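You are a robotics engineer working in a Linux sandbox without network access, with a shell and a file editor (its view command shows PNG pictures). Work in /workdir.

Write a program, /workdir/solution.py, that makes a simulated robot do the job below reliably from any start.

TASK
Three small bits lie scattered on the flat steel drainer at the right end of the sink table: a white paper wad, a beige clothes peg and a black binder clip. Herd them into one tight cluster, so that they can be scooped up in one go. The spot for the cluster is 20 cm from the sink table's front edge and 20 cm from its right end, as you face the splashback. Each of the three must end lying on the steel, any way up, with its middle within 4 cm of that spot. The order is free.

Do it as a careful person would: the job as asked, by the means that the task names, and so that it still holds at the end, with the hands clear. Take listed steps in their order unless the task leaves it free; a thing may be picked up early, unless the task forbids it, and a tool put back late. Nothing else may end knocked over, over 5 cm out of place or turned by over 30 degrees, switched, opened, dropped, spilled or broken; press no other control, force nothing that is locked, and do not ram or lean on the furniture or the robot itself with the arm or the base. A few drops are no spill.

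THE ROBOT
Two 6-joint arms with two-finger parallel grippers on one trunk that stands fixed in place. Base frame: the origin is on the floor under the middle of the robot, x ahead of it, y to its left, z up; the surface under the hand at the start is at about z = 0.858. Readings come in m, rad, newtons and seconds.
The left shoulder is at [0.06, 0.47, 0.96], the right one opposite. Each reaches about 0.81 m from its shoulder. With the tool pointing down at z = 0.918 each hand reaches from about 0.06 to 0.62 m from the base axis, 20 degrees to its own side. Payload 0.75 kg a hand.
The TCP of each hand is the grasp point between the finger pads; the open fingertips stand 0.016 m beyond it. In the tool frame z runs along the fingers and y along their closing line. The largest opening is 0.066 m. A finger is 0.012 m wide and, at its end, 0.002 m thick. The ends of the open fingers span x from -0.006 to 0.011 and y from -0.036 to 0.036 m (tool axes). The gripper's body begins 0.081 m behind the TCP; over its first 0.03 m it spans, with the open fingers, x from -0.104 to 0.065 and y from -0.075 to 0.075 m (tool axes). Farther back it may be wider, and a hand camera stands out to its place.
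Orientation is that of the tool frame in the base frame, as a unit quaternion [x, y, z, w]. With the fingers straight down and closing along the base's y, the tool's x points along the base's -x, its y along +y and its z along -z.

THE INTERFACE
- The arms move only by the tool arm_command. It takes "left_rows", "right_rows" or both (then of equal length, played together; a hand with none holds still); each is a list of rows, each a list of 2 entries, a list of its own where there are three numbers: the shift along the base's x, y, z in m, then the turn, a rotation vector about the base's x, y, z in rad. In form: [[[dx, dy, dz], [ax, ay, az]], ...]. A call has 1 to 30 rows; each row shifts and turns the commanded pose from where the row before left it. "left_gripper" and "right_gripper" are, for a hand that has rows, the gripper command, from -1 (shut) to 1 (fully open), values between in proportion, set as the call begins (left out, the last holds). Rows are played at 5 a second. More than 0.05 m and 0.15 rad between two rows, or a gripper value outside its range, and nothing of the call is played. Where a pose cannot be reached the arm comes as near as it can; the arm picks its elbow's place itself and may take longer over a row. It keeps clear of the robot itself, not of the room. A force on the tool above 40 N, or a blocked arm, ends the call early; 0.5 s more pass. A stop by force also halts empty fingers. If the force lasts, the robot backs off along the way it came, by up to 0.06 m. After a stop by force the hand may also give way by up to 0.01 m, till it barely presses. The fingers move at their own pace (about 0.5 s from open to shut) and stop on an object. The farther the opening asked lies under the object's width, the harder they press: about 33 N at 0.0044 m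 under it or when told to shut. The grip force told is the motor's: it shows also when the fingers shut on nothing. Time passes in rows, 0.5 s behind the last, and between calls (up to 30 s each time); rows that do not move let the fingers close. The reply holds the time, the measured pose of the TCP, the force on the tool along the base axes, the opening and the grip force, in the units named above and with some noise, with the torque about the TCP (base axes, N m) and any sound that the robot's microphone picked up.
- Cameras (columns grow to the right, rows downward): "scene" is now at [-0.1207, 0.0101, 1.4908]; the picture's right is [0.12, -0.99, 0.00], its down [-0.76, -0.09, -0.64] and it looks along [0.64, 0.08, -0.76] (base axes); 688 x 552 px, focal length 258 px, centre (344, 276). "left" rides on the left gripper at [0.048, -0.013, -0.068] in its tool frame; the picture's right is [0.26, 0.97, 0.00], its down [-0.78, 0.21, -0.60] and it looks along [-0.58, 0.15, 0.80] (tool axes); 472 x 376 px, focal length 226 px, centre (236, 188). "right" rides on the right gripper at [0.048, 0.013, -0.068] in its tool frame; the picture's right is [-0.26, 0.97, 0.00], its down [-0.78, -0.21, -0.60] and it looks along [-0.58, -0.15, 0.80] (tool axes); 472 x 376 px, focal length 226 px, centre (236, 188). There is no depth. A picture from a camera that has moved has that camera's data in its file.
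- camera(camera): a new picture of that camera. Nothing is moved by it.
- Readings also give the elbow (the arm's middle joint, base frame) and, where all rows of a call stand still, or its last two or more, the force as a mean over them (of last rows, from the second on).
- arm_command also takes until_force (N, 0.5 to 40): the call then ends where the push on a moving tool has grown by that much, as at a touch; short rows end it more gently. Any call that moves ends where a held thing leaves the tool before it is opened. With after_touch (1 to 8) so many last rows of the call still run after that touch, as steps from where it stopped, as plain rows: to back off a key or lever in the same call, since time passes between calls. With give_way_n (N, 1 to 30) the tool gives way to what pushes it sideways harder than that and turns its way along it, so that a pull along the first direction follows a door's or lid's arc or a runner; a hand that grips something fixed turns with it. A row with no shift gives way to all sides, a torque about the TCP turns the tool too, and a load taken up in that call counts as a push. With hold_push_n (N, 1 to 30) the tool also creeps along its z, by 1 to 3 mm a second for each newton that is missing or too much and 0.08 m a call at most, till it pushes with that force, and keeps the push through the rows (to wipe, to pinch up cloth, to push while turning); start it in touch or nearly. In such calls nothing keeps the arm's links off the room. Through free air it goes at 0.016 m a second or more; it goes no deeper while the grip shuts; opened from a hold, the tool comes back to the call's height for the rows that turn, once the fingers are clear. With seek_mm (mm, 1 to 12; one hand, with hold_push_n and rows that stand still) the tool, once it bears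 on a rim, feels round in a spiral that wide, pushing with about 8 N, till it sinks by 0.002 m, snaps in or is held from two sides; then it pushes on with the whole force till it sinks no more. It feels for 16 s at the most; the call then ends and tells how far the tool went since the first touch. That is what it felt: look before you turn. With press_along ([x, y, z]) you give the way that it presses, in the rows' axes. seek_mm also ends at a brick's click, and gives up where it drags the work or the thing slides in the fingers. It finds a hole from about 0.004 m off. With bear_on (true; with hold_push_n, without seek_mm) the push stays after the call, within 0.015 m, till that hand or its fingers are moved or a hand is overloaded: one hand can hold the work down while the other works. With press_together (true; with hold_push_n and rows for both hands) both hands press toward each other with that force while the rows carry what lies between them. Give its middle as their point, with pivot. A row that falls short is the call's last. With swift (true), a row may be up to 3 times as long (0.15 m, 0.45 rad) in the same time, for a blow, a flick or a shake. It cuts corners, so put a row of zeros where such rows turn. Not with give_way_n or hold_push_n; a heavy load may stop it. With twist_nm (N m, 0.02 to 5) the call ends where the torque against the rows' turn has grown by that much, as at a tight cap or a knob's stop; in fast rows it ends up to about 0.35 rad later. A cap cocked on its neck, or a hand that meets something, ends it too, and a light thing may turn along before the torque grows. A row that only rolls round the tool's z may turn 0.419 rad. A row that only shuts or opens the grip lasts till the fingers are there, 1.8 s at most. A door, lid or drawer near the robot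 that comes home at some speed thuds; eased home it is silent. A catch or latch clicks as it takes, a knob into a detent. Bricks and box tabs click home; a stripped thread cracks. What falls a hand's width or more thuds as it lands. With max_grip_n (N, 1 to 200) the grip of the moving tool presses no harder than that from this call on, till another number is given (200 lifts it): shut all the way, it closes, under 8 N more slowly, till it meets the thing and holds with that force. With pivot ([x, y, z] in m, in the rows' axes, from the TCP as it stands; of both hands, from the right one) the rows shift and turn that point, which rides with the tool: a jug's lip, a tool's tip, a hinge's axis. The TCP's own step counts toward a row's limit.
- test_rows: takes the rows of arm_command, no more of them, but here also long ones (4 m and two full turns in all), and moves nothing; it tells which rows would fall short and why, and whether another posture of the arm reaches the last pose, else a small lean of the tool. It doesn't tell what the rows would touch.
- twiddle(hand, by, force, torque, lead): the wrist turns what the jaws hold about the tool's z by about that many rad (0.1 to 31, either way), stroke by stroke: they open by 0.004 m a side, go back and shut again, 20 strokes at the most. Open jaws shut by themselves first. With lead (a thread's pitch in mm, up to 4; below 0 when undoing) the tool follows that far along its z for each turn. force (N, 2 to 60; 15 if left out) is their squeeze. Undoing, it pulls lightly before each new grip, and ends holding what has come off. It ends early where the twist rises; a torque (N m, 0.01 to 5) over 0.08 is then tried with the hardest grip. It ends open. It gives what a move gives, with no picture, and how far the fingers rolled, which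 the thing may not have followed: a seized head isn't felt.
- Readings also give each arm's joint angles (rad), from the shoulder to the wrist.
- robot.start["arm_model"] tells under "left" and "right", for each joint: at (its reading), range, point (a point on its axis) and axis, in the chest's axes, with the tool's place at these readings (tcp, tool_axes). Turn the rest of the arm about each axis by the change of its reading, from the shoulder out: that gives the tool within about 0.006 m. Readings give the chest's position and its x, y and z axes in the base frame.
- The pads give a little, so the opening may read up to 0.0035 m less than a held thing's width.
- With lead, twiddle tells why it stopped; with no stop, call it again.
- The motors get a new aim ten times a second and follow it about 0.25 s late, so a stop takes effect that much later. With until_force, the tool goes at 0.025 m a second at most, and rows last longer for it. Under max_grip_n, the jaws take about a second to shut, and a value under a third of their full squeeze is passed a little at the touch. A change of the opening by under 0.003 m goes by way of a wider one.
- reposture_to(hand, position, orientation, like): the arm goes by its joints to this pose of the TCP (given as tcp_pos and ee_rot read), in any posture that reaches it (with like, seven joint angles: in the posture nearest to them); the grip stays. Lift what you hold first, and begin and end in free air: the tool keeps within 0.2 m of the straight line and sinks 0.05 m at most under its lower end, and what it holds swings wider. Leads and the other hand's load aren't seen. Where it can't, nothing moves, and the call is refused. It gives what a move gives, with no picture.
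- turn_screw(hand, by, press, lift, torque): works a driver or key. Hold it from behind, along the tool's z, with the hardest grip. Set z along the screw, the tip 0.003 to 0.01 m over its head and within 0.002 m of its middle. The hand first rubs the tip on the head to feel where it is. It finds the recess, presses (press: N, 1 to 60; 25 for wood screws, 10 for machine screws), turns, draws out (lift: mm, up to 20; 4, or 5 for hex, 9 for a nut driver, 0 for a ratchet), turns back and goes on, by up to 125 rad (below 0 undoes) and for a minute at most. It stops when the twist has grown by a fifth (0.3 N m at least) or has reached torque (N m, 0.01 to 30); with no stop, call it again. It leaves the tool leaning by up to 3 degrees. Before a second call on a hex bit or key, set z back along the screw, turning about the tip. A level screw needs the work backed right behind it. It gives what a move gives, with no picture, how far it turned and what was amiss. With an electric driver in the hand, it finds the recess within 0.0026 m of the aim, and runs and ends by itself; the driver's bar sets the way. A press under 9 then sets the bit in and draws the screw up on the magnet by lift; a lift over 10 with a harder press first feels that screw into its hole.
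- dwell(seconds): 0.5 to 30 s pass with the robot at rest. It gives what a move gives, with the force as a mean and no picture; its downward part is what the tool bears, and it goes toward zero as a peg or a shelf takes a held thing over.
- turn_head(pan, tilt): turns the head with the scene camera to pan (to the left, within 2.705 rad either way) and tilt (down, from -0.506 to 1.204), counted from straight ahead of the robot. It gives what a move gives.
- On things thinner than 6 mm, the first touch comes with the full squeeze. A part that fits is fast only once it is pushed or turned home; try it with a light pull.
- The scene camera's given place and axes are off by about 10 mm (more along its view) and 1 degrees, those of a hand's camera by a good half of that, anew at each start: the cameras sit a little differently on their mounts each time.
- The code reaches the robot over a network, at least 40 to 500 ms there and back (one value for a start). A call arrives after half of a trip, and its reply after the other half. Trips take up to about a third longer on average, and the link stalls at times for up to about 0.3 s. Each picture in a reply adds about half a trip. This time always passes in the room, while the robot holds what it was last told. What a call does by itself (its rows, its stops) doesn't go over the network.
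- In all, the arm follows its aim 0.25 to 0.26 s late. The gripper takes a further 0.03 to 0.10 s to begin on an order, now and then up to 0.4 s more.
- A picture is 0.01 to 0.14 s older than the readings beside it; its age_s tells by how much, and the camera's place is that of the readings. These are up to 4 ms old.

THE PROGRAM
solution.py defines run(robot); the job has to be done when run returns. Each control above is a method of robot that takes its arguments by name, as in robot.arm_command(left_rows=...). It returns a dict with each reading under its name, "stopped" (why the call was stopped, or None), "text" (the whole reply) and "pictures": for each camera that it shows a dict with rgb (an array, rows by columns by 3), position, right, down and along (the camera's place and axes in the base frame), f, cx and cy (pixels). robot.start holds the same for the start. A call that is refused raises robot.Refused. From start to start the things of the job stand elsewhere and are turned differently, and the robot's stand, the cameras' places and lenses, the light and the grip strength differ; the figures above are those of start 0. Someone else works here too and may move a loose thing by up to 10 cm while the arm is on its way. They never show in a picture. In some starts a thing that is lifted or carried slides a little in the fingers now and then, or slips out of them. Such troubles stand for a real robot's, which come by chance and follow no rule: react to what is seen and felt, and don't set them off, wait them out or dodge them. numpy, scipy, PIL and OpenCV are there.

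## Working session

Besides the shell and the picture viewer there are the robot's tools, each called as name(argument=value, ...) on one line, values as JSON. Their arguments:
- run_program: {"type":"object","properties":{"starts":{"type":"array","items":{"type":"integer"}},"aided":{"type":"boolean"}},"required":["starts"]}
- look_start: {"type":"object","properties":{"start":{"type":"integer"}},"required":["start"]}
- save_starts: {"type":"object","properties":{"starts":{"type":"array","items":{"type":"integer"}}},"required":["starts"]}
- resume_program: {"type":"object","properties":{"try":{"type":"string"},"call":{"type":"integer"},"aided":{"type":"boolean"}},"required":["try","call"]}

Start 0 reads:
clock: 0.0
left_tcp_pos: [0.3472, 0.2341, 1.0513]
left_ee_rot: [0.001, 1.0, 0.004, -0.004]
left_ft_force: [-0.8, 0.0, -0.2]
left_moment: [-0.03, -0.03, 0.0]
left_width: 0.0659
left_grip_force: 0.1
left_joint angles: [0.688, 0.049, 0.0, 1.541, 0.002, 1.564, 0.684]
left_elbow: [0.1171, 0.4231, 1.2571]
right_tcp_pos: [0.2771, -0.0852, 1.0887]
right_ee_rot: [-0.001, 1.0, -0.005, -0.004]
right_ft_force: [1.0, 0.5, 0.8]
right_moment: [0.03, -0.03, -0.01]
right_width: 0.0659
right_grip_force: 0.2
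right_joint angles: [1.056, 0.319, 0.0, 1.042, 0.002, 1.792, 1.054]
right_elbow: [0.1339, -0.3389, 1.2262]
chest position: [-0.0, -0.0001, 0.9601]
chest axes: [[1.0, -0.0002, 0.0], [0.0002, 1.0, 0.0], [0.0, 0.0, 1.0]]
head pan, tilt: [0.117, 0.871]
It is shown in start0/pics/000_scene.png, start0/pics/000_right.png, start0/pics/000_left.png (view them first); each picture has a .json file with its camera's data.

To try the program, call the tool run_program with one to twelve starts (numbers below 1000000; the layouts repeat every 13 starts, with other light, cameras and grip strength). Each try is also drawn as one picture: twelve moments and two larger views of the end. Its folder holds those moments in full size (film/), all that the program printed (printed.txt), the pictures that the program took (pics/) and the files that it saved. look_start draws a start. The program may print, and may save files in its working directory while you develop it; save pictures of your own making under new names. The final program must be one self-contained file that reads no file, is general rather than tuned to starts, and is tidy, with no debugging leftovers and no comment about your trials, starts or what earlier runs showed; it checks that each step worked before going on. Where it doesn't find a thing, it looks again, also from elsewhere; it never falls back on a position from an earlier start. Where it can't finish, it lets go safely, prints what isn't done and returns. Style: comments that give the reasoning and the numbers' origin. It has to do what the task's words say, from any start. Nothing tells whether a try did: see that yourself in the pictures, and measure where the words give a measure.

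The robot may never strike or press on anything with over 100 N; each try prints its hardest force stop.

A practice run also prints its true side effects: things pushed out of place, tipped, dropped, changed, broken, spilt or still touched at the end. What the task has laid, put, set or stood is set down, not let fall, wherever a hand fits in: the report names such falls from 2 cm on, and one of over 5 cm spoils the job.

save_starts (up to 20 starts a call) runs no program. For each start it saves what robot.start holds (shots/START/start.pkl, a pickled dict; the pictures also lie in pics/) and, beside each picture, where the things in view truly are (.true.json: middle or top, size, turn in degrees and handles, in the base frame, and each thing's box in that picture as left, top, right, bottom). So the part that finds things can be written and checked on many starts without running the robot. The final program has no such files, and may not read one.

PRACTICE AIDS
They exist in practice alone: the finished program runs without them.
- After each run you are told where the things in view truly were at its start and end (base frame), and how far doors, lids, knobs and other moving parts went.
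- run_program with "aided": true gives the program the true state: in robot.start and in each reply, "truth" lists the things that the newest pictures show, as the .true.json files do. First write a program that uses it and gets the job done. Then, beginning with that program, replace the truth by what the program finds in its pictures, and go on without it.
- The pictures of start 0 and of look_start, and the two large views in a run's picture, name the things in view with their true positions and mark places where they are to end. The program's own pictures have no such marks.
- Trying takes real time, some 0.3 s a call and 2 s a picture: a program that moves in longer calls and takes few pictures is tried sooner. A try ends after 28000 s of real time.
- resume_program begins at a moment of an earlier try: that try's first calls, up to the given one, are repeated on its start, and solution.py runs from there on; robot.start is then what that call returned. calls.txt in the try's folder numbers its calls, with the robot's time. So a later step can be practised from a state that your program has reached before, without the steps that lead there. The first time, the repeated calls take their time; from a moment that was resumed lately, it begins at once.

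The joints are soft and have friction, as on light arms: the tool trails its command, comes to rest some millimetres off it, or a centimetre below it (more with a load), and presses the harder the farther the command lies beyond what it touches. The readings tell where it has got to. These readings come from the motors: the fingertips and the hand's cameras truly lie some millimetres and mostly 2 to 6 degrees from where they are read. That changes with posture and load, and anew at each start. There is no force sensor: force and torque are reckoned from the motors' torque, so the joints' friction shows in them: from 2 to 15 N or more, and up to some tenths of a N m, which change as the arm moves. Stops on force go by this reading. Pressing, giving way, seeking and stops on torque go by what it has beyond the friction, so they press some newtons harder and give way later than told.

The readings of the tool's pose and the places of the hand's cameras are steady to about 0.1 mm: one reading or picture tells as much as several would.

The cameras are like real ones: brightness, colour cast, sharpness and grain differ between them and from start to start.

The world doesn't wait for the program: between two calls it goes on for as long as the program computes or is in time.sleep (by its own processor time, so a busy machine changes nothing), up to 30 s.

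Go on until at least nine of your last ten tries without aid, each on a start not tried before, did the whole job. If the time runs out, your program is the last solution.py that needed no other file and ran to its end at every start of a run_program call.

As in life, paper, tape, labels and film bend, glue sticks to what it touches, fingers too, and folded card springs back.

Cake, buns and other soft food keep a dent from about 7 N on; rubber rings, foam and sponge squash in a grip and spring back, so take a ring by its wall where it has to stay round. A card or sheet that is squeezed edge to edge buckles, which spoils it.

```bash
cd /workdir; ls -laR . | head -50; cat start0/pics/*.json; nproc; python3 -c "import cv2, scipy, numpy; print(cv2.__version__, scipy.__version__, numpy.__version__)"
```

```text
.:
total 16
drwxr-xr-x  4 agent agent 4096 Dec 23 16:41 .
drwxr-xr-x 22 root  root  4096 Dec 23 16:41 ..
drwxr-xr-x  2 agent agent 4096 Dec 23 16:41 pics
drwxr-xr-x  3 agent agent 4096 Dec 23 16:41 start0

./pics:
total 8
drwxr-xr-x 2 agent agent 4096 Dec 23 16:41 .
drwxr-xr-x 4 agent agent 4096 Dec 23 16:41 ..

./start0:
total 12
drwxr-xr-x 3 agent agent 4096 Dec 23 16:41 .
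drwxr-xr-x 4 agent agent 4096 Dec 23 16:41 ..
drwxr-xr-x 2 agent agent 4096 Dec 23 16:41 pics

./start0/pics:
total 1060
drwxr-xr-x 2 agent agent   4096 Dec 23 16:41 .
drwxr-xr-x 3 agent agent   4096 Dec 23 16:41 ..
-rw-r--r-- 1 agent agent    198 Jan  1  1970 000_left.json
-rw-r--r-- 1 agent agent 260210 Jan  1  1970 000_left.png
-rw-r--r-- 1 agent agent    200 Jan  1  1970 000_right.json
-rw-r--r-- 1 agent agent 256283 Jan  1  1970 000_right.png
-rw-r--r-- 1 agent agent    199 Jan  1  1970 000_scene.json
-rw-r--r-- 1 agent agent 543550 Jan  1  1970 000_scene.png
{"position": [0.3003, 0.2214, 1.1188], "right": [-0.2538, 0.9672, 0.0095], "down": [0.7818, 0.1994, 0.5909], "along": [0.5696, 0.1574, -0.8067], "f": 225.7, "cx": 236.0, "cy": 188.0, "age_s": 0.052}{"position": [0.2302, -0.0715, 1.1556], "right": [0.2549, 0.9669, -0.0109], "down": [0.7805, -0.199, 0.5926], "along": [0.5708, -0.1596, -0.8054], "f": 225.7, "cx": 236.0, "cy": 188.0, "age_s": 0.049}{"position": [-0.1207, 0.0101, 1.4908], "right": [0.1168, -0.9932, 0.0], "down": [-0.7593, -0.0893, -0.6446], "along": [0.6402, 0.0753, -0.7646], "f": 258.3, "cx": 344.0, "cy": 276.0, "age_s": 0.046}2
4.12.0 1.16.1 2.3.5
```

View /workdir/start0/pics/000_scene.png

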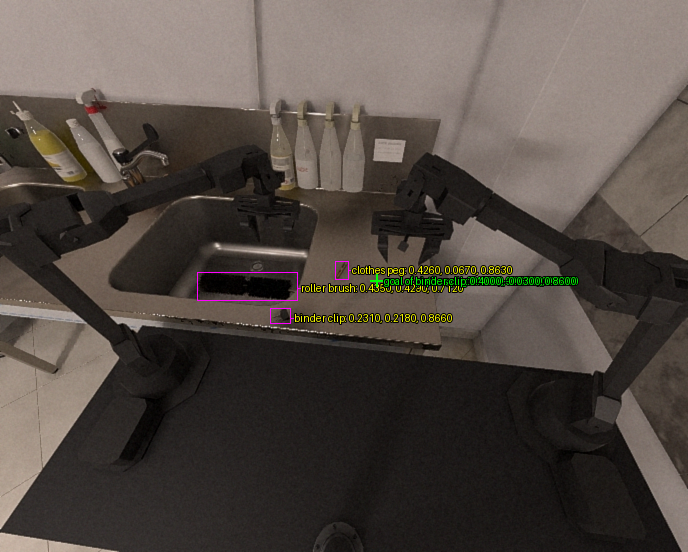

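View /workdir/start0/pics/000_right.png

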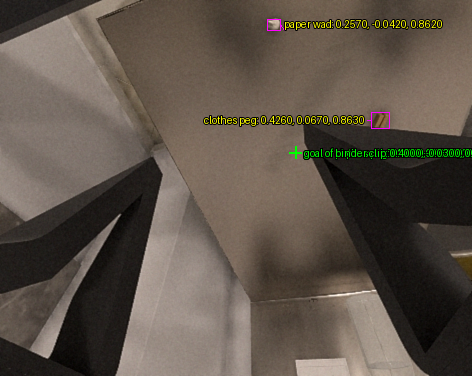

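View /workdir/start0/pics/000_left.png

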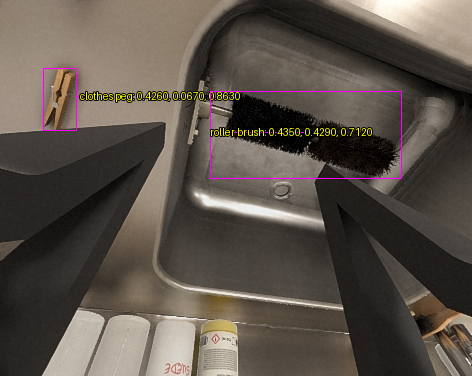

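save_starts(starts=[0,1,2,3,4,5,6,7,8,9,10,11,12])

```text
shots/0: start.pkl, pics/000_scene.true.json, pics/000_right.true.json, pics/000_left.true.json
shots/1: start.pkl, pics/000_scene.true.json, pics/000_right.true.json, pics/000_left.true.json
shots/2: start.pkl, pics/000_scene.true.json, pics/000_right.true.json, pics/000_left.true.json
shots/3: start.pkl, pics/000_scene.true.json, pics/000_right.true.json, pics/000_left.true.json
shots/4: start.pkl, pics/000_scene.true.json, pics/000_right.true.json, pics/000_left.true.json
shots/5: start.pkl, pics/000_scene.true.json, pics/000_right.true.json, pics/000_left.true.json
shots/6: start.pkl, pics/000_scene.true.json, pics/000_right.true.json, pics/000_left.true.json
shots/7: start.pkl, pics/000_scene.true.json, pics/000_right.true.json, pics/000_left.true.json
shots/8: start.pkl, pics/000_scene.true.json, pics/000_right.true.json, pics/000_left.true.json
shots/9: start.pkl, pics/000_scene.true.json, pics/000_right.true.json, pics/000_left.true.json
shots/10: start.pkl, pics/000_scene.true.json, pics/000_right.true.json, pics/000_left.true.json
shots/11: start.pkl, pics/000_scene.true.json, pics/000_right.true.json, pics/000_left.true.json
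shots/12: start.pkl, pics/000_scene.true.json, pics/000_right.true.json, pics/000_left.true.json
```

look_start(start=1)

```text
clock: 0.0
left_tcp_pos: [0.3525, 0.2263, 1.0593]
left_ee_rot: [0.001, 1.0, 0.003, -0.003]
left_ft_force: [-0.5, -0.1, 0.2]
left_moment: [-0.05, 0.0, -0.04]
left_width: 0.066
left_grip_force: 0.1
left_joint angles: [0.695, 0.077, 0.0, 1.478, -0.002, 1.595, 0.693]
left_elbow: [0.1231, 0.4169, 1.2541]
right_tcp_pos: [0.3368, -0.1087, 1.0248]
right_ee_rot: [0.0, 1.0, -0.005, -0.004]
right_ft_force: [0.1, 0.7, 0.9]
right_moment: [0.0, 0.01, -0.02]
right_width: 0.066
right_grip_force: 0.1
right_joint angles: [0.918, 0.347, 0.0, 1.215, 0.0, 1.593, 0.916]
right_elbow: [0.1561, -0.3451, 1.2221]
chest position: [-0.0001, 0.0001, 0.9599]
chest axes: [[1.0, 0.0, 0.0], [0.0, 1.0, 0.0], [0.0, 0.0, 1.0]]
head pan, tilt: [0.031, 0.981]
pictures: runs/002_start1/pics/000_scene.png, runs/002_start1/pics/000_right.png, runs/002_start1/pics/000_left.png
```

```bash
cd /workdir; ls shots/0 shots/0/pics runs/*; for i in 0 1; do for c in scene right left; do cat shots/$i/pics/000_$c.true.json; echo; done; done; python3 -c "
import pickle
s=pickle.load(open('shots/0/start.pkl','rb'))
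for k,v in s.items():
    if k=='pictures':
        for c,p in v.items(): print(c,{a:(b if a!='rgb' else b.shape) for a,b in p.items()})
    else: print(k,repr(v))
"
```

```text
runs/002_start1:
pics

shots/0:
pics
start.pkl

shots/0/pics:
000_left.json
000_left.png
000_left.true.json
000_right.json
000_right.png
000_right.true.json
000_scene.json
000_scene.png
000_scene.true.json
{"time_s": 0.0, "things": [{"name": "paper wad", "centre": [0.257, -0.042, 0.862], "size": [0.016, 0.012, 0.011], "yaw": -108.0, "tilt": 61, "foot_top_z": [0.851, 0.873]}, {"name": "drainer", "top": [0.54, -0.02, 0.858], "size": [0.36, 0.48], "yaw": -90.0}, {"name": "clothes peg", "centre": [0.426, 0.067, 0.863], "size": [0.072, 0.012, 0.01], "yaw": 160.0, "tilt": 0, "foot_top_z": [0.858, 0.868], "box": [335, 261, 348, 279]}, {"name": "binder clip", "centre": [0.231, 0.218, 0.866], "size": [0.032, 0.053, 0.017], "yaw": 31.0, "tilt": 0, "foot_top_z": [0.858, 0.875], "box": [270, 308, 290, 323]}, {"name": "roller brush", "centre": [0.435, 0.429, 0.712], "moves": "turns", "axis": [0.0, -1.0, 0.0], "pivot": [0.435, 0.4, 0.712], "now": 0.0, "shut_open": [0.0, 360.0], "box": [197, 272, 297, 300]}]}
{"time_s": 0.0, "things": [{"name": "paper wad", "centre": [0.257, -0.042, 0.862], "size": [0.016, 0.012, 0.011], "yaw": -108.0, "tilt": 61, "foot_top_z": [0.851, 0.873], "box": [267, 19, 280, 30]}, {"name": "drainer", "top": [0.54, -0.02, 0.858], "size": [0.36, 0.48], "yaw": -90.0}, {"name": "clothes peg", "centre": [0.426, 0.067, 0.863], "size": [0.072, 0.012, 0.01], "yaw": 160.0, "tilt": 0, "foot_top_z": [0.858, 0.868], "box": [371, 112, 389, 128]}, {"name": "binder clip", "centre": [0.231, 0.218, 0.866], "size": [0.032, 0.053, 0.017], "yaw": 31.0, "tilt": 0, "foot_top_z": [0.858, 0.875]}, {"name": "roller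 brush", "centre": [0.435, 0.429, 0.712], "moves": "turns", "axis": [0.0, -1.0, 0.0], "pivot": [0.435, 0.4, 0.712], "now": 0.0, "shut_open": [0.0, 360.0]}]}
{"time_s": 0.0, "things": [{"name": "paper wad", "centre": [0.257, -0.042, 0.862], "size": [0.016, 0.012, 0.011], "yaw": -108.0, "tilt": 61, "foot_top_z": [0.851, 0.873]}, {"name": "drainer", "top": [0.54, -0.02, 0.858], "size": [0.36, 0.48], "yaw": -90.0}, {"name": "clothes peg", "centre": [0.426, 0.067, 0.863], "size": [0.072, 0.012, 0.01], "yaw": 160.0, "tilt": 0, "foot_top_z": [0.858, 0.868], "box": [43, 68, 76, 130]}, {"name": "binder clip", "centre": [0.231, 0.218, 0.866], "size": [0.032, 0.053, 0.017], "yaw": 31.0, "tilt": 0, "foot_top_z": [0.858, 0.875]}, {"name": "roller brush", "centre": [0.435, 0.429, 0.712], "moves": "turns", "axis": [0.0, -1.0, 0.0], "pivot": [0.435, 0.4, 0.712], "now": 0.0, "shut_open": [0.0, 360.0], "box": [210, 91, 401, 178]}]}
{"time_s": 0.0, "things": [{"name": "drainer", "top": [0.54, -0.02, 0.858], "size": [0.36, 0.48], "yaw": -90.0}, {"name": "clothes peg", "centre": [0.539, 0.104, 0.863], "size": [0.072, 0.012, 0.01], "yaw": 156.0, "tilt": 0, "foot_top_z": [0.858, 0.868], "box": [312, 202, 326, 219]}, {"name": "binder clip", "centre": [0.318, 0.081, 0.866], "size": [0.032, 0.053, 0.017], "yaw": 46.0, "tilt": 0, "foot_top_z": [0.858, 0.875], "box": [313, 255, 332, 272]}, {"name": "roller brush", "centre": [0.435, 0.429, 0.712], "moves": "turns", "axis": [0.0, -1.0, 0.0], "pivot": [0.435, 0.4, 0.712], "now": 0.0, "shut_open": [0.0, 360.0], "box": [175, 249, 283, 274]}]}
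{"time_s": 0.0, "things": [{"name": "drainer", "top": [0.54, -0.02, 0.858], "size": [0.36, 0.48], "yaw": -90.0}, {"name": "clothes peg", "centre": [0.539, 0.104, 0.863], "size": [0.072, 0.012, 0.01], "yaw": 156.0, "tilt": 0, "foot_top_z": [0.858, 0.868]}, {"name": "binder clip", "centre": [0.318, 0.081, 0.866], "size": [0.032, 0.053, 0.017], "yaw": 46.0, "tilt": 0, "foot_top_z": [0.858, 0.875], "box": [427, 0, 472, 28]}, {"name": "roller brush", "centre": [0.435, 0.429, 0.712], "moves": "turns", "axis": [0.0, -1.0, 0.0], "pivot": [0.435, 0.4, 0.712], "now": 0.0, "shut_open": [0.0, 360.0]}]}
{"time_s": 0.0, "things": [{"name": "drainer", "top": [0.54, -0.02, 0.858], "size": [0.36, 0.48], "yaw": -90.0}, {"name": "clothes peg", "centre": [0.539, 0.104, 0.863], "size": [0.072, 0.012, 0.01], "yaw": 156.0, "tilt": 0, "foot_top_z": [0.858, 0.868], "box": [125, 165, 146, 200]}, {"name": "binder clip", "centre": [0.318, 0.081, 0.866], "size": [0.032, 0.053, 0.017], "yaw": 46.0, "tilt": 0, "foot_top_z": [0.858, 0.875], "box": [70, 0, 106, 22]}, {"name": "roller brush", "centre": [0.435, 0.429, 0.712], "moves": "turns", "axis": [0.0, -1.0, 0.0], "pivot": [0.435, 0.4, 0.712], "now": 0.0, "shut_open": [0.0, 360.0], "box": [231, 84, 432, 169]}]}
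stopped None
text 'clock: 0.0\nleft_tcp_pos: [0.3472, 0.2341, 1.0513]\nleft_ee_rot: [0.001, 1.0, 0.004, -0.004]\nleft_ft_force: [-0.8, 0.0, -0.2]\nleft_moment: [-0.03, -0.03, 0.0]\nleft_width: 0.0659\nleft_grip_force: 0.1\nleft_joint angles: [0.688, 0.049, 0.0, 1.541, 0.002, 1.564, 0.684]\nleft_elbow: [0.1171, 0.4231, 1.2571]\nright_tcp_pos: [0.2771, -0.0852, 1.0887]\nright_ee_rot: [-0.001, 1.0, -0.005, -0.004]\nright_ft_force: [1.0, 0.5, 0.8]\nright_moment: [0.03, -0.03, -0.01]\nright_width: 0.0659\nright_grip_force: 0.2\nright_joint angles: [1.056, 0.319, 0.0, 1.042, 0.002, 1.792, 1.054]\nright_elbow: [0.1339, -0.3389, 1.2262]\nchest position: [-0.0, -0.0001, 0.9601]\nchest axes: [[1.0, -0.0002, 0.0], [0.0002, 1.0, 0.0], [0.0, 0.0, 1.0]]\nhead pan, tilt: [0.117, 0.871]'
clock 0.0
left_tcp_pos [0.3472, 0.2341, 1.0513]
left_ee_rot [0.001, 1.0, 0.004, -0.004]
left_ft_force [-0.8, 0.0, -0.2]
left_moment [-0.03, -0.03, 0.0]
left_width 0.0659
left_grip_force 0.1
left_joint angles [0.688, 0.049, 0.0, 1.541, 0.002, 1.564, 0.684]
left_elbow [0.1171, 0.4231, 1.2571]
right_tcp_pos [0.2771, -0.0852, 1.0887]
right_ee_rot [-0.001, 1.0, -0.005, -0.004]
right_ft_force [1.0, 0.5, 0.8]
right_moment [0.03, -0.03, -0.01]
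right_width 0.0659
right_grip_force 0.2
right_joint angles [1.056, 0.319, 0.0, 1.042, 0.002, 1.792, 1.054]
right_elbow [0.1339, -0.3389, 1.2262]
chest position [-0.0, -0.0001, 0.9601]
chest axes [[1.0, -0.0002, 0.0], [0.0002, 1.0, 0.0], [0.0, 0.0, 1.0]]
head pan, tilt [0.117, 0.871]
scene {'position': array([-0.1207,  0.0101,  1.4908]), 'right': array([ 0.1168, -0.9932,  0.    ]), 'down': array([-0.7593, -0.0893, -0.6446]), 'along': array([ 0.6402,  0.0753, -0.7646]), 'f': 258.3, 'cx': 344.0, 'cy': 276.0, 'age_s': 0.046, 'rgb': (552, 688, 3)}
right {'position': array([ 0.2302, -0.0715,  1.1556]), 'right': array([ 0.2549,  0.9669, -0.0109]), 'down': array([ 0.7805, -0.199 ,  0.5926]), 'along': array([ 0.5708, -0.1596, -0.8054]), 'f': 225.7, 'cx': 236.0, 'cy': 188.0, 'age_s': 0.049, 'rgb': (376, 472, 3)}
left {'position': array([0.3003, 0.2214, 1.1188]), 'right': array([-0.2538,  0.9672,  0.0095]), 'down': array([0.7818, 0.1994, 0.5909]), 'along': array([ 0.5696,  0.1574, -0.8067]), 'f': 225.7, 'cx': 236.0, 'cy': 188.0, 'age_s': 0.052, 'rgb': (376, 472, 3)}
arm_model {'left': {'at': [0.68731, 0.04869, 0.0, 1.5406, 0.0014, 1.56382, 0.68504], 'range': [[-3.05433, 3.05433], [-1.81514, 1.22173], [0.0, 0.0], [0.03491, 3.10669], [-3.05433, 3.05433], [-1.8326, 2.19911], [-3.05433, 3.05433]], 'point': [[0.06, 0.47, -0.048], [0.06, 0.47, 0.0], [0.06, 0.47, 0.0], [0.1173, 0.423, 0.2967], [0.2718, 0.2961, 0.293], [0.3491, 0.2327, 0.2912], [0.3481, 0.2333, 0.1864]], 'axis': [[0.0, 0.0, -1.0], [0.6344, 0.773, 0.0], [0.0, 0.0, 0.0], [0.6344, 0.773, 0.0], [-0.7728, 0.6343, 0.0186], [0.6344, 0.773, -0.0015], [0.0099, -0.0062, 0.9999]], 'slides': [False, False, False, False, False, False, False], 'tcp': [0.3472, 0.2339, 0.0914], 'tool_axes': [[-1.0, 0.0015, 0.0091], [0.0015, 1.0, 0.0062],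 [-0.0091, 0.0062, -0.9999]]}, 'right': {'at': [1.05645, 0.31922, 0.0, 1.04196, 0.00157, 1.79315, 1.054], 'range': [[-3.05433, 3.05433], [-1.81514, 1.22173], [0.0, 0.0], [0.03491, 3.10669], [-3.05433, 3.05433], [-1.8326, 2.19911], [-3.05433, 3.05433]], 'point': [[0.06, -0.47, -0.0481], [0.06, -0.47, 0.0], [0.06, -0.47, 0.0], [0.1341, -0.3388, 0.2661], [0.2304, -0.1685, 0.3077], [0.2785, -0.0833, 0.3285], [0.2777, -0.0844, 0.2238]], 'axis': [[0.0, 0.0, 1.0], [-0.8707, 0.4919, 0.0], [0.0, 0.0, 0.0], [-0.8707, 0.4919, 0.0], [0.4811, 0.8516, 0.208], [-0.8708, 0.4916, 0.0016], [-0.0077, -0.0104, -0.9999]], 'slides': [False, False, False, False, False, False, False], 'tcp': [0.277, -0.0854, 0.1288], 'tool_axes': [[-1.0, -0.002, 0.0069], [-0.0021, 0.9999, -0.0104], [-0.0069, -0.0104, -0.9999]]}}
```

View /workdir/runs/002_start1/pics/000_scene.png

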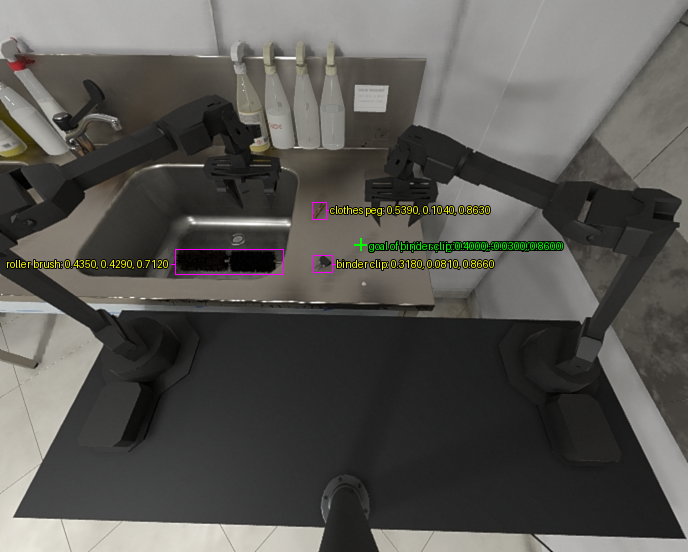

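```bash
cd /workdir; cat > tab.py <<'E'
import json,pickle,sys,glob
for i in range(13):
    T={}
    for c in ['scene','right','left']:
        for t in json.load(open(f'shots/{i}/pics/000_{c}.true.json'))['things']:
            T[t['name']]=t
    s=pickle.load(open(f'shots/{i}/start.pkl','rb'))
    print(i, 'L',s['left_tcp_pos'],'R',s['right_tcp_pos'], s['head pan, tilt'], s['pictures']['scene']['position'], s['pictures']['scene']['f'], s['pictures']['right']['f'],s['pictures']['left']['f'])
    for n,t in T.items():
        print('   ',n,t.get('centre',t.get('top')),t.get('size'),t.get('yaw'),t.get('tilt'))
E
python3 tab.py
python3 -c "
from PIL import Image
W=Image.new('RGB',(688*3,400*4))
for k,i in enumerate(range(1,13)):
    W.paste(Image.open(f'shots/{i}/pics/000_scene.png').crop((0,20,688,420)),(688*(k%3),400*(k//3)))
W.save('pics/all_scene.png')
"
```

```text
0 L [0.3472, 0.2341, 1.0513] R [0.2771, -0.0852, 1.0887] [0.117, 0.871] [-0.1207  0.0101  1.4908] 258.3 225.7 225.7
    paper wad [0.257, -0.042, 0.862] [0.016, 0.012, 0.011] -108.0 61
    drainer [0.54, -0.02, 0.858] [0.36, 0.48] -90.0 None
    clothes peg [0.426, 0.067, 0.863] [0.072, 0.012, 0.01] 160.0 0
    binder clip [0.231, 0.218, 0.866] [0.032, 0.053, 0.017] 31.0 0
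    roller brush [0.435, 0.429, 0.712] None None None
1 L [0.3525, 0.2263, 1.0593] R [0.3368, -0.1087, 1.0248] [0.031, 0.981] [-0.1278  0.0025  1.4815] 273.0 225.7 225.7
    drainer [0.54, -0.02, 0.858] [0.36, 0.48] -90.0 None
    clothes peg [0.539, 0.104, 0.863] [0.072, 0.012, 0.01] 156.0 0
    binder clip [0.318, 0.081, 0.866] [0.032, 0.053, 0.017] 46.0 0
    roller brush [0.435, 0.429, 0.712] None None None
2 L [0.3722, 0.1909, 1.0264] R [0.2703, -0.1057, 1.0809] [-0.201, 0.737] [-0.1143 -0.0188  1.5028] 259.3 225.7 225.7
    paper wad [0.307, -0.042, 0.862] [0.016, 0.012, 0.011] -108.0 61
    drainer [0.59, -0.02, 0.858] [0.36, 0.48] -90.0 None
    clothes peg [0.516, 0.095, 0.863] [0.072, 0.012, 0.01] 137.0 0
    binder clip [0.271, 0.13, 0.866] [0.032, 0.053, 0.017] 27.0 0
    roller brush [0.485, 0.429, 0.712] None None None
3 L [0.3105, 0.1713, 1.1163] R [0.3376, -0.1057, 1.0249] [0.031, 0.946] [-0.1252  0.0025  1.4844] 334.5 225.7 225.7
    drainer [0.54, -0.02, 0.858] [0.36, 0.48] -90.0 None
    clothes peg [0.448, 0.125, 0.863] [0.072, 0.012, 0.01] 96.0 0
    binder clip [0.271, 0.134, 0.866] [0.032, 0.053, 0.017] 100.0 0
4 L [0.3624, 0.2093, 1.0492] R [0.3367, -0.1085, 1.0251] [-0.274, 1.127] [-0.1418 -0.0183  1.4708] 261.8 225.7 225.7
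    drainer [0.54, -0.02, 0.858] [0.36, 0.48] -90.0 None
    clothes peg [0.423, 0.138, 0.863] [0.072, 0.012, 0.01] -81.0 0
    binder clip [0.327, 0.11, 0.866] [0.032, 0.053, 0.017] 105.0 0
    roller brush [0.435, 0.429, 0.712] None None None
5 L [0.3039, 0.1819, 1.0861] R [0.2724, -0.0998, 1.0703] [-0.258, 0.798] [-0.1187 -0.0233  1.4972] 302.7 225.7 225.7
    paper wad [0.257, -0.042, 0.862] [0.016, 0.012, 0.011] -108.0 61
    drainer [0.54, -0.02, 0.858] [0.36, 0.48] -90.0 None
    clothes peg [0.493, 0.088, 0.863] [0.072, 0.012, 0.01] 152.0 0
    binder clip [0.243, 0.089, 0.866] [0.032, 0.053, 0.017] 125.0 0
6 L [0.3168, 0.1596, 1.0783] R [0.3282, -0.1321, 1.0255] [-0.188, 0.972] [-0.1286 -0.0149  1.4822] 326.4 225.7 225.7
    drainer [0.54, -0.02, 0.858] [0.36, 0.48] -90.0 None
    clothes peg [0.468, 0.157, 0.863] [0.072, 0.012, 0.01] 110.0 0
    binder clip [0.317, 0.049, 0.866] [0.032, 0.053, 0.017] 120.0 0
7 L [0.36, 0.2143, 1.0578] R [0.322, -0.1484, 1.026] [-0.192, 0.918] [-0.1249 -0.016   1.4866] 288.9 225.7 225.7
    paper wad [0.257, -0.092, 0.862] [0.016, 0.012, 0.011] -108.0 61
    drainer [0.54, -0.07, 0.858] [0.36, 0.48] -90.0 None
    clothes peg [0.299, 0.113, 0.863] [0.072, 0.012, 0.01] 134.0 0
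    binder clip [0.227, 0.134, 0.866] [0.032, 0.053, 0.017] -36.0 0
    roller brush [0.435, 0.379, 0.712] None None None
8 L [0.3259, 0.1398, 1.0263] R [0.2807, -0.0731, 1.064] [0.227, 0.935] [-0.1267  0.0186  1.4852] 284.7 225.7 225.7
    paper wad [0.257, -0.042, 0.862] [0.016, 0.012, 0.011] -108.0 61
    drainer [0.54, -0.02, 0.858] [0.36, 0.48] -90.0 None
    clothes peg [0.311, 0.017, 0.863] [0.072, 0.012, 0.01] -162.0 0
    binder clip [0.228, 0.154, 0.866] [0.032, 0.053, 0.017] 94.0 0
    roller brush [0.435, 0.429, 0.712] None None None
9 L [0.3668, 0.2017, 1.0258] R [0.3373, -0.1065, 1.0261] [0.124, 0.745] [-0.1135  0.0117  1.5022] 349.8 225.7 225.7
    paper wad [0.307, 0.008, 0.862] [0.016, 0.012, 0.011] -108.0 61
    drainer [0.59, 0.03, 0.858] [0.36, 0.48] -90.0 None
    clothes peg [0.523, 0.105, 0.863] [0.072, 0.012, 0.01] 52.0 0
    binder clip [0.39, 0.1, 0.866] [0.032, 0.053, 0.017] -104.0 0
    roller brush [0.485, 0.479, 0.712] None None None
10 L [0.3874, 0.2331, 1.0266] R [0.34, -0.0984, 1.0244] [-0.195, 0.838] [-0.1198 -0.0173  1.4936] 312.4 225.7 225.7
    drainer [0.54, -0.02, 0.858] [0.36, 0.48] -90.0 None
    clothes peg [0.456, 0.159, 0.863] [0.072, 0.012, 0.01] 136.0 0
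    binder clip [0.332, 0.15, 0.866] [0.032, 0.053, 0.017] 24.0 0
    roller brush [0.435, 0.429, 0.712] None None None
11 L [0.2822, 0.0685, 1.0947] R [0.3267, -0.1365, 1.0264] [0.068, 0.976] [-0.1275  0.0054  1.482 ] 340.5 225.7 225.7
    paper wad [0.257, -0.092, 0.862] [0.016, 0.012, 0.011] -108.0 61
    drainer [0.54, -0.07, 0.858] [0.36, 0.48] -90.0 None
    clothes peg [0.445, 0.077, 0.863] [0.072, 0.012, 0.01] 153.0 0
    binder clip [0.299, 0.0, 0.866] [0.032, 0.053, 0.017] -61.0 0
12 L [0.2983, 0.1906, 1.0992] R [0.3383, -0.1046, 1.0254] [-0.002, 0.723] [-1.1170e-01 -2.0000e-04  1.5042e+00] 260.4 225.7 225.7
    paper wad [0.307, -0.042, 0.862] [0.016, 0.012, 0.011] -108.0 61
    drainer [0.59, -0.02, 0.858] [0.36, 0.48] -90.0 None
    clothes peg [0.478, 0.155, 0.863] [0.072, 0.012, 0.01] -175.0 0
    binder clip [0.382, 0.172, 0.866] [0.032, 0.053, 0.017] 74.0 0
```

View /workdir/pics/all_scene.png

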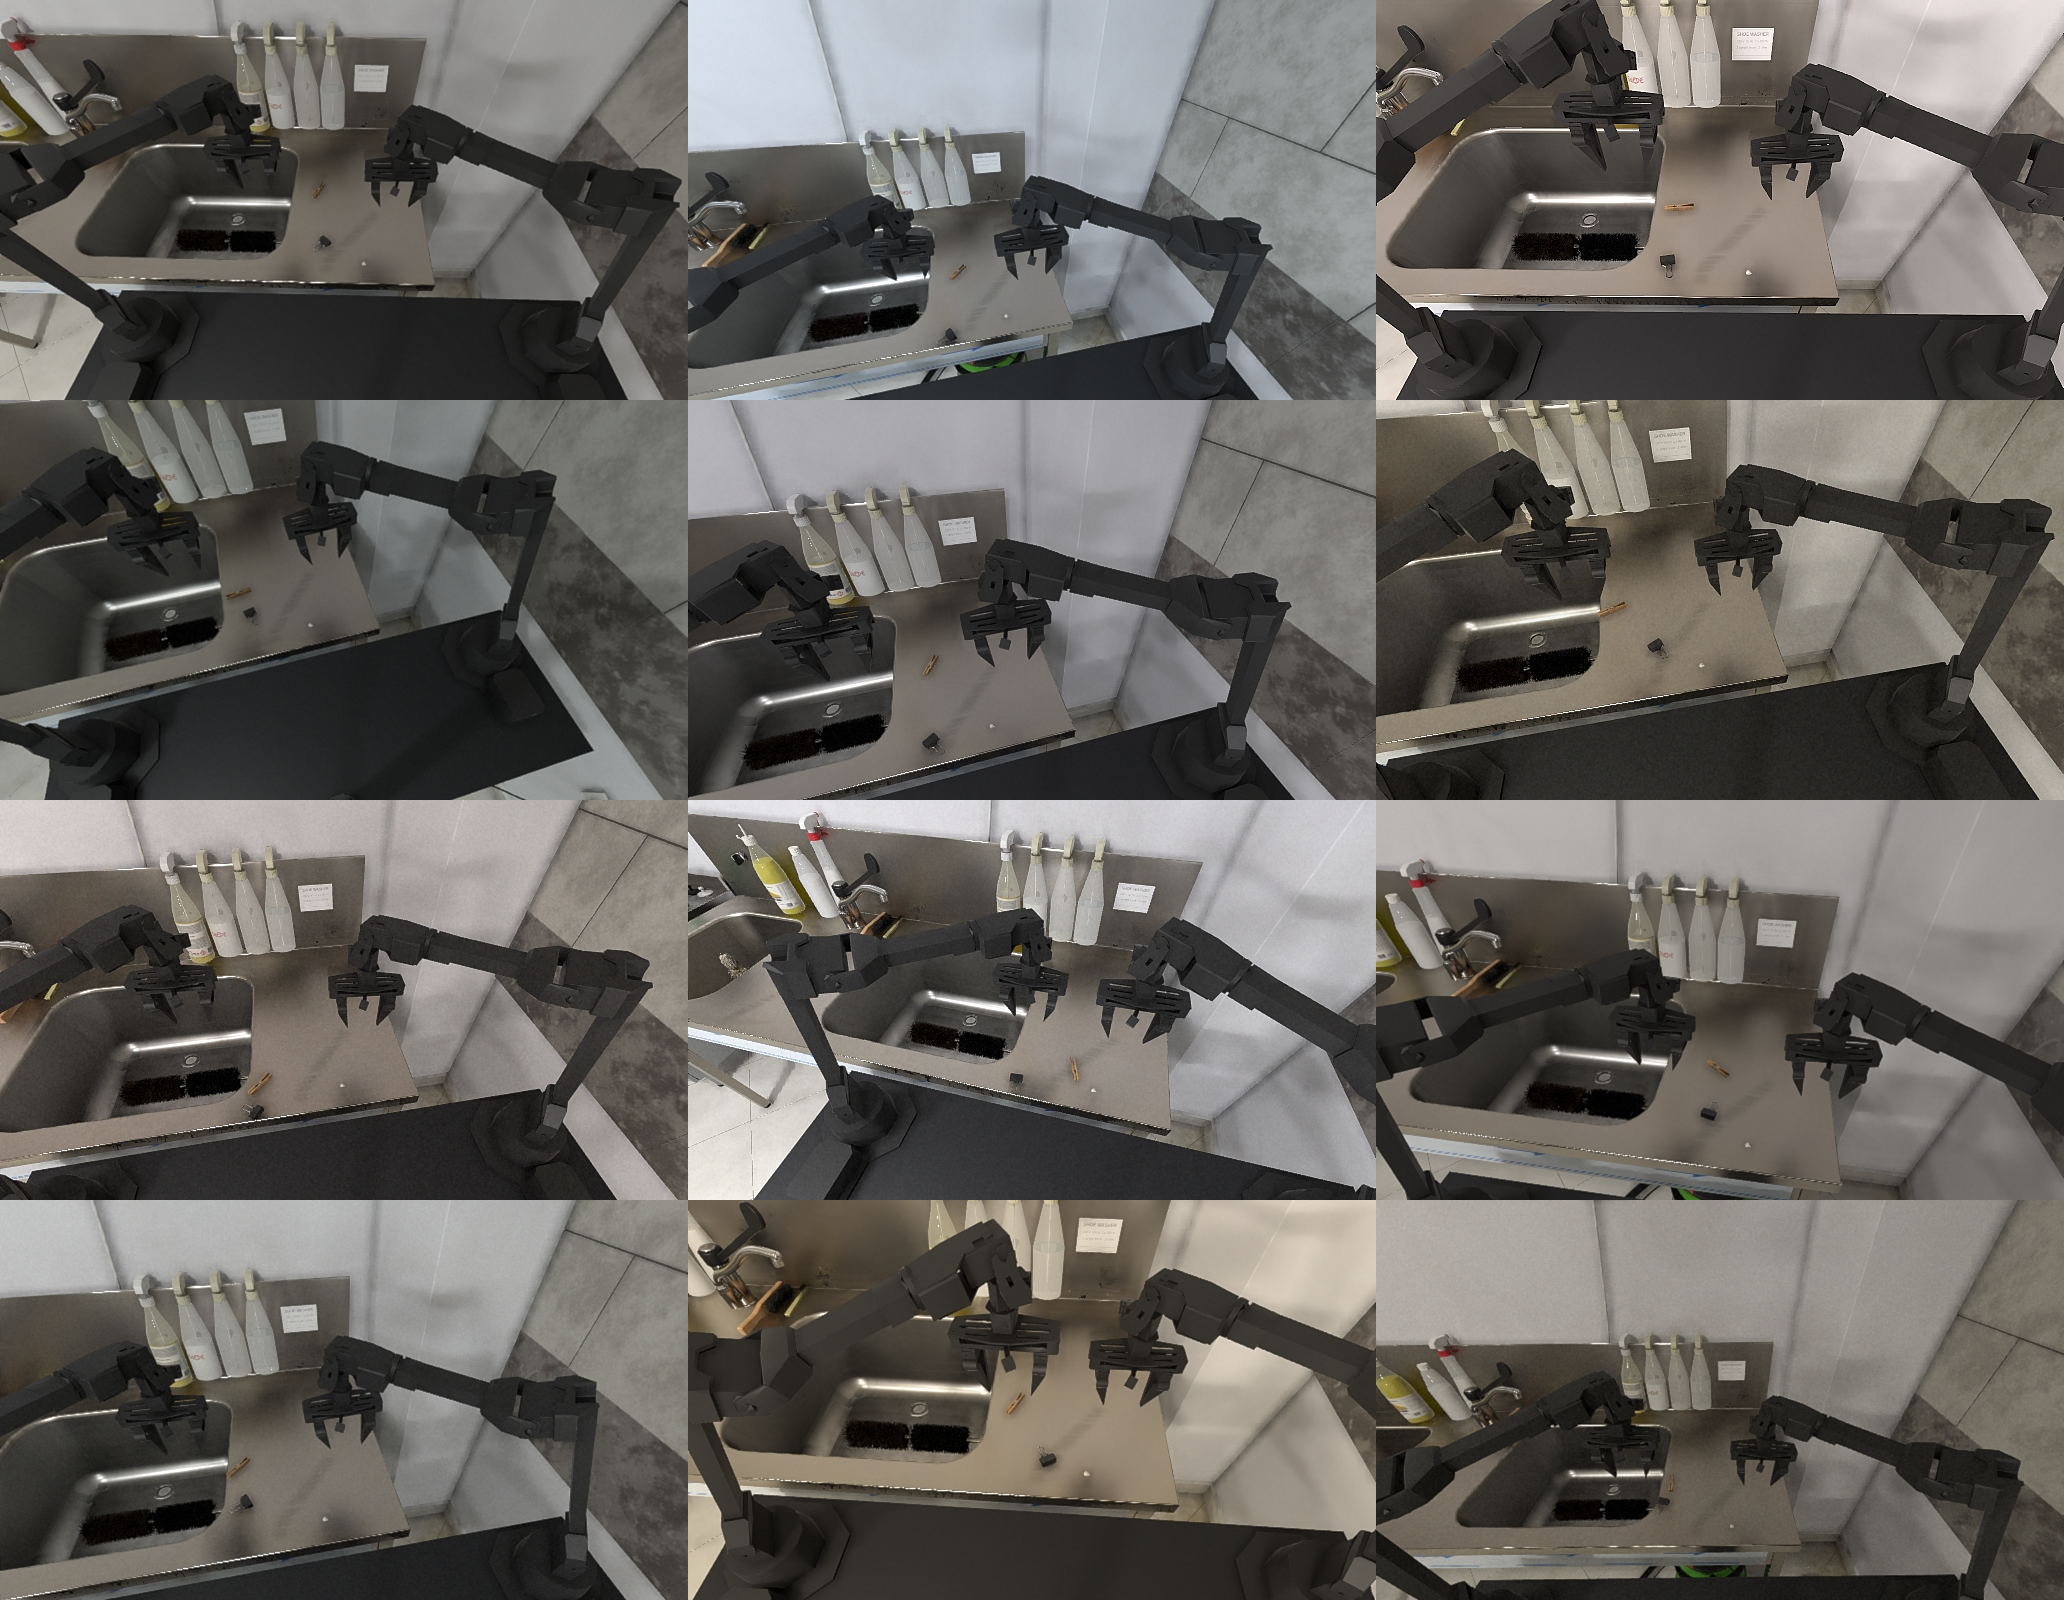

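```bash
cd /workdir; mkdir -p dev; cat > dev/head.py <<'E'
import numpy as np, pickle, time
from scipy.spatial.transform import Rotation as Rot
LOG=[]
def rec(tag,r,**kw):
    d={k:v for k,v in r.items() if k!='arm_model'}
    d['tag']=tag; d.update(kw); LOG.append(d)
def dump():
    pickle.dump(LOG,open('log.pkl','wb'))
SH={'left':np.array([.06,.47,.96]),'right':np.array([.06,-.47,.96])}
def orient(yaw,lean):
    d=np.array([np.cos(yaw),np.sin(yaw),0]); y=np.array([-d[1],d[0],0]); 
    z=d*np.sin(lean)+np.array([0,0,-np.cos(lean)])
    return np.column_stack([np.cross(y,z),y,z])
class Arm:
    def __init__(s,robot,h):
        s.r=robot; s.h=h; s.p=np.array(robot.start[h+'_tcp_pos']); s.R=Rot.from_quat(robot.start[h+'_ee_rot']).as_matrix()
    def go(s,p,R=None,step=.03,grip=None,tail=0,tag='',**kw):
        p=np.array(p,float); R=s.R if R is None else R
        rv=Rot.from_matrix(R@s.R.T).as_rotvec(); dp=p-s.p
        n=int(max(1,np.ceil(np.linalg.norm(dp)/step),np.ceil(np.linalg.norm(rv)/.14)))
        rows=[[list(dp/n),list(rv/n)]]*n+[[[0,0,0],[0,0,0]]]*tail
        while rows:
            a={s.h+'_rows':rows[:30]}; rows=rows[30:]
            if grip is not None: a[s.h+'_gripper']=grip
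            t=time.time()
            r=s.r.arm_command(**a,**kw)
        s.p=p; s.R=R
        m=np.array(r[s.h+'_tcp_pos']); Rm=Rot.from_quat(r[s.h+'_ee_rot']).as_matrix()
        print(tag,s.h,'t%.1f'%r['clock'],'cmd',p.round(4),'err mm',((m-p)*1000).round(1),'rot',np.degrees(Rot.from_matrix(Rm@R.T).as_rotvec()).round(1),'F',r[s.h+'_ft_force'],'w',r[s.h+'_width'],r['stopped'],list(r.get('pictures',{})))
        rec(tag,r,hand=s.h,cmd=p,cmdR=R)
        return r
E
cat > dev/e1.py <<'E'
def run(robot):
    rec('start',robot.start)
    L=Arm(robot,'left'); R=Arm(robot,'right')
    r=R.go([.30,-.30,1.10],tag='park'); print(r['text'])
    r=robot.turn_head(pan=0.0,tilt=0.9); rec('head',r); print(r['text'])
    L.go([.30,.42,1.10],tag='park')
    r=robot.camera(camera='scene'); rec('scene',r); print(r['text'])
    O=orient(np.radians(-55),np.radians(15))
    L.go([.33,.10,.95],O,grip=-0.3,tag='over')
    L.go([.33,.10,.91],tag='down')
    for z in np.arange(.895,.8549,-.005):
        L.go([.33,.10,z],tag='down')
    for z in np.arange(.86,.8951,.005):
        L.go([.33,.10,z],tag='up')
    d=np.array([np.cos(np.radians(-55)),np.sin(np.radians(-55)),0])
    for k in range(1,6):
        L.go(np.array([.33,.10,.895])+d*.025*k,step=.005,tag='fwd')
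    for k in range(4,-1,-1):
        L.go(np.array([.33,.10,.895])+d*.025*k,step=.005,tag='back')
    L.go([.33,.10,1.0],tag='up')
    dump()
E
cat dev/head.py dev/e1.py > solution.py
```

```text
(no output)
```

run_program(starts=[0], aided=true)

```text
start 0: the program ran to its end; ended at 41 s after 34 calls; force stops 0; side effects: none; picture: runs/003_start0/film.png
truly, at the start (base frame, m): paper wad middle [0.257, -0.042, 0.862], turned -108.0 degrees; drainer top [0.54, -0.02, 0.858], turned -90.0 degrees; clothes peg middle [0.426, 0.067, 0.863], turned 160.0 degrees; binder clip middle [0.231, 0.218, 0.866], turned 31.0 degrees; roller brush middle [0.435, 0.429, 0.712], turned to 0.0 degrees (shut 0.0, open 360.0)
truly, at the end (base frame, m): drainer top [0.54, -0.02, 0.858], turned -90.0 degrees; clothes peg middle [0.483, 0.135, 0.863], turned 157.0 degrees; binder clip middle [0.231, 0.218, 0.866], turned 31.0 degrees; roller brush middle [0.435, 0.429, 0.712], turned to 0.0 degrees (shut 0.0, open 360.0)
truly, parts that move: roller brush turns from 0 (shut) to 360 (open) degrees: 0 at the start, 0 to 0 on the way, 0 at the end
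3.1, 5.1, 27.8] w 0.0234 None []
down left t16.5 cmd [0.33  0.1   0.855] err mm [ 1.1  0.6 22.7] rot [-1.6 -0.3 -0.5] F [-5.0, 10.3, 35.6] w 0.023 None []
up left t17.3 cmd [0.33 0.1  0.86] err mm [ 1.   0.8 17.8] rot [-1.6 -0.3 -0.5] F [-4.7, 7.1, 25.8] w 0.0234 None []
up left t18.1 cmd [0.33  0.1   0.865] err mm [ 0.9  1.  13. ] rot [-1.6 -0.3 -0.5] F [-5.5, 9.5, 13.8] w 0.0234 None []
up left t18.9 cmd [0.33 0.1  0.87] err mm [0.7 1.2 8.1] rot [-1.6 -0.1 -0.2] F [-6.1, 8.3, 3.4] w 0.0234 None []
up left t19.7 cmd [0.33  0.1   0.875] err mm [-0.8  3.1  3.3] rot [-0.8  0.5 -0.3] F [-7.7, 7.4, 1.3] w 0.0234 None []
up left t20.5 cmd [0.33 0.1  0.88] err mm [-1.6  4.5 -0.9] rot [-0.3  0.9 -0.3] F [-8.4, 10.3, -1.8] w 0.0234 None []
up left t21.2 cmd [0.33  0.1   0.885] err mm [-2.1  4.3 -4.1] rot [ 0.1  1.1 -0.1] F [-5.2, 10.0, -3.2] w 0.0234 None []
up left t22.0 cmd [0.33 0.1  0.89] err mm [-2.3  4.5 -7.7] rot [ 0.4  1.3 -0.2] F [-4.8, 6.8, -4.5] w 0.0234 None []
up left t22.8 cmd [0.33  0.1   0.895] err mm [ -2.9   5.  -11.6] rot [ 0.8  1.6 -0.2] F [-2.0, 4.5, -7.0] w 0.0234 None []
fwd left t24.6 cmd [0.3443 0.0795 0.895 ] err mm [-1.7  3.4  1. ] rot [-0.4  0.8 -0.3] F [-10.0, 13.6, -1.1] w 0.0234 None []
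fwd left t26.2 cmd [0.3587 0.059  0.895 ] err mm [-1.3  3.9  0.5] rot [-0.3  0.8 -0.1] F [-9.9, 14.3, -1.6] w 0.0234 None []
fwd left t28.0 cmd [0.373  0.0386 0.895 ] err mm [-1.1  3.8 -0.5] rot [-0.3  0.8 -0.1] F [-9.9, 16.0, -1.0] w 0.0234 None []
fwd left t29.6 cmd [0.3874 0.0181 0.895 ] err mm [-1.7  3.1 -1.2] rot [-0.3  0.9 -0.1] F [-12.4, 16.5, -1.9] w 0.0234 None []
fwd left t31.4 cmd [ 0.4017 -0.0024  0.895 ] err mm [-0.9  3.4 -1.7] rot [-0.3  0.9 -0.1] F [-13.6, 20.2, -1.6] w 0.0234 None []
back left t33.1 cmd [0.3874 0.0181 0.895 ] err mm [ -0.7   1.8 -16.8] rot [ 1.   1.9 -0. ] F [14.1, -19.2, -0.6] w 0.0234 None []
back left t34.7 cmd [0.373  0.0386 0.895 ] err mm [ -0.8   1.7 -16.9] rot [ 1.2  2.  -0. ] F [12.2, -18.1, -1.1] w 0.0234 None []
back left t36.5 cmd [0.3587 0.059  0.895 ] err mm [ -1.9   3.  -15.5] rot [ 1.3  1.8 -0.2] F [11.7, -16.0, -2.8] w 0.0234 None []
back left t38.1 cmd [0.3443 0.0795 0.895 ] err mm [ -1.5   2.4 -13.6] rot [ 1.1  1.7 -0.2] F [10.5, -15.6, -2.3] w 0.0234 None []
back left t39.9 cmd [0.33  0.1   0.895] err mm [ -2.1   1.9 -10.8] rot [ 1.   1.6 -0.1] F [10.1, -14.5, -2.9] w 0.0234 None []
up left t41.2 cmd [0.33 0.1  1.  ] err mm [ -0.9   0.6 -15.1] rot [ 1.1  2.  -0.3] F [0.1, 0.3, -7.4] w 0.0234 None []
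```

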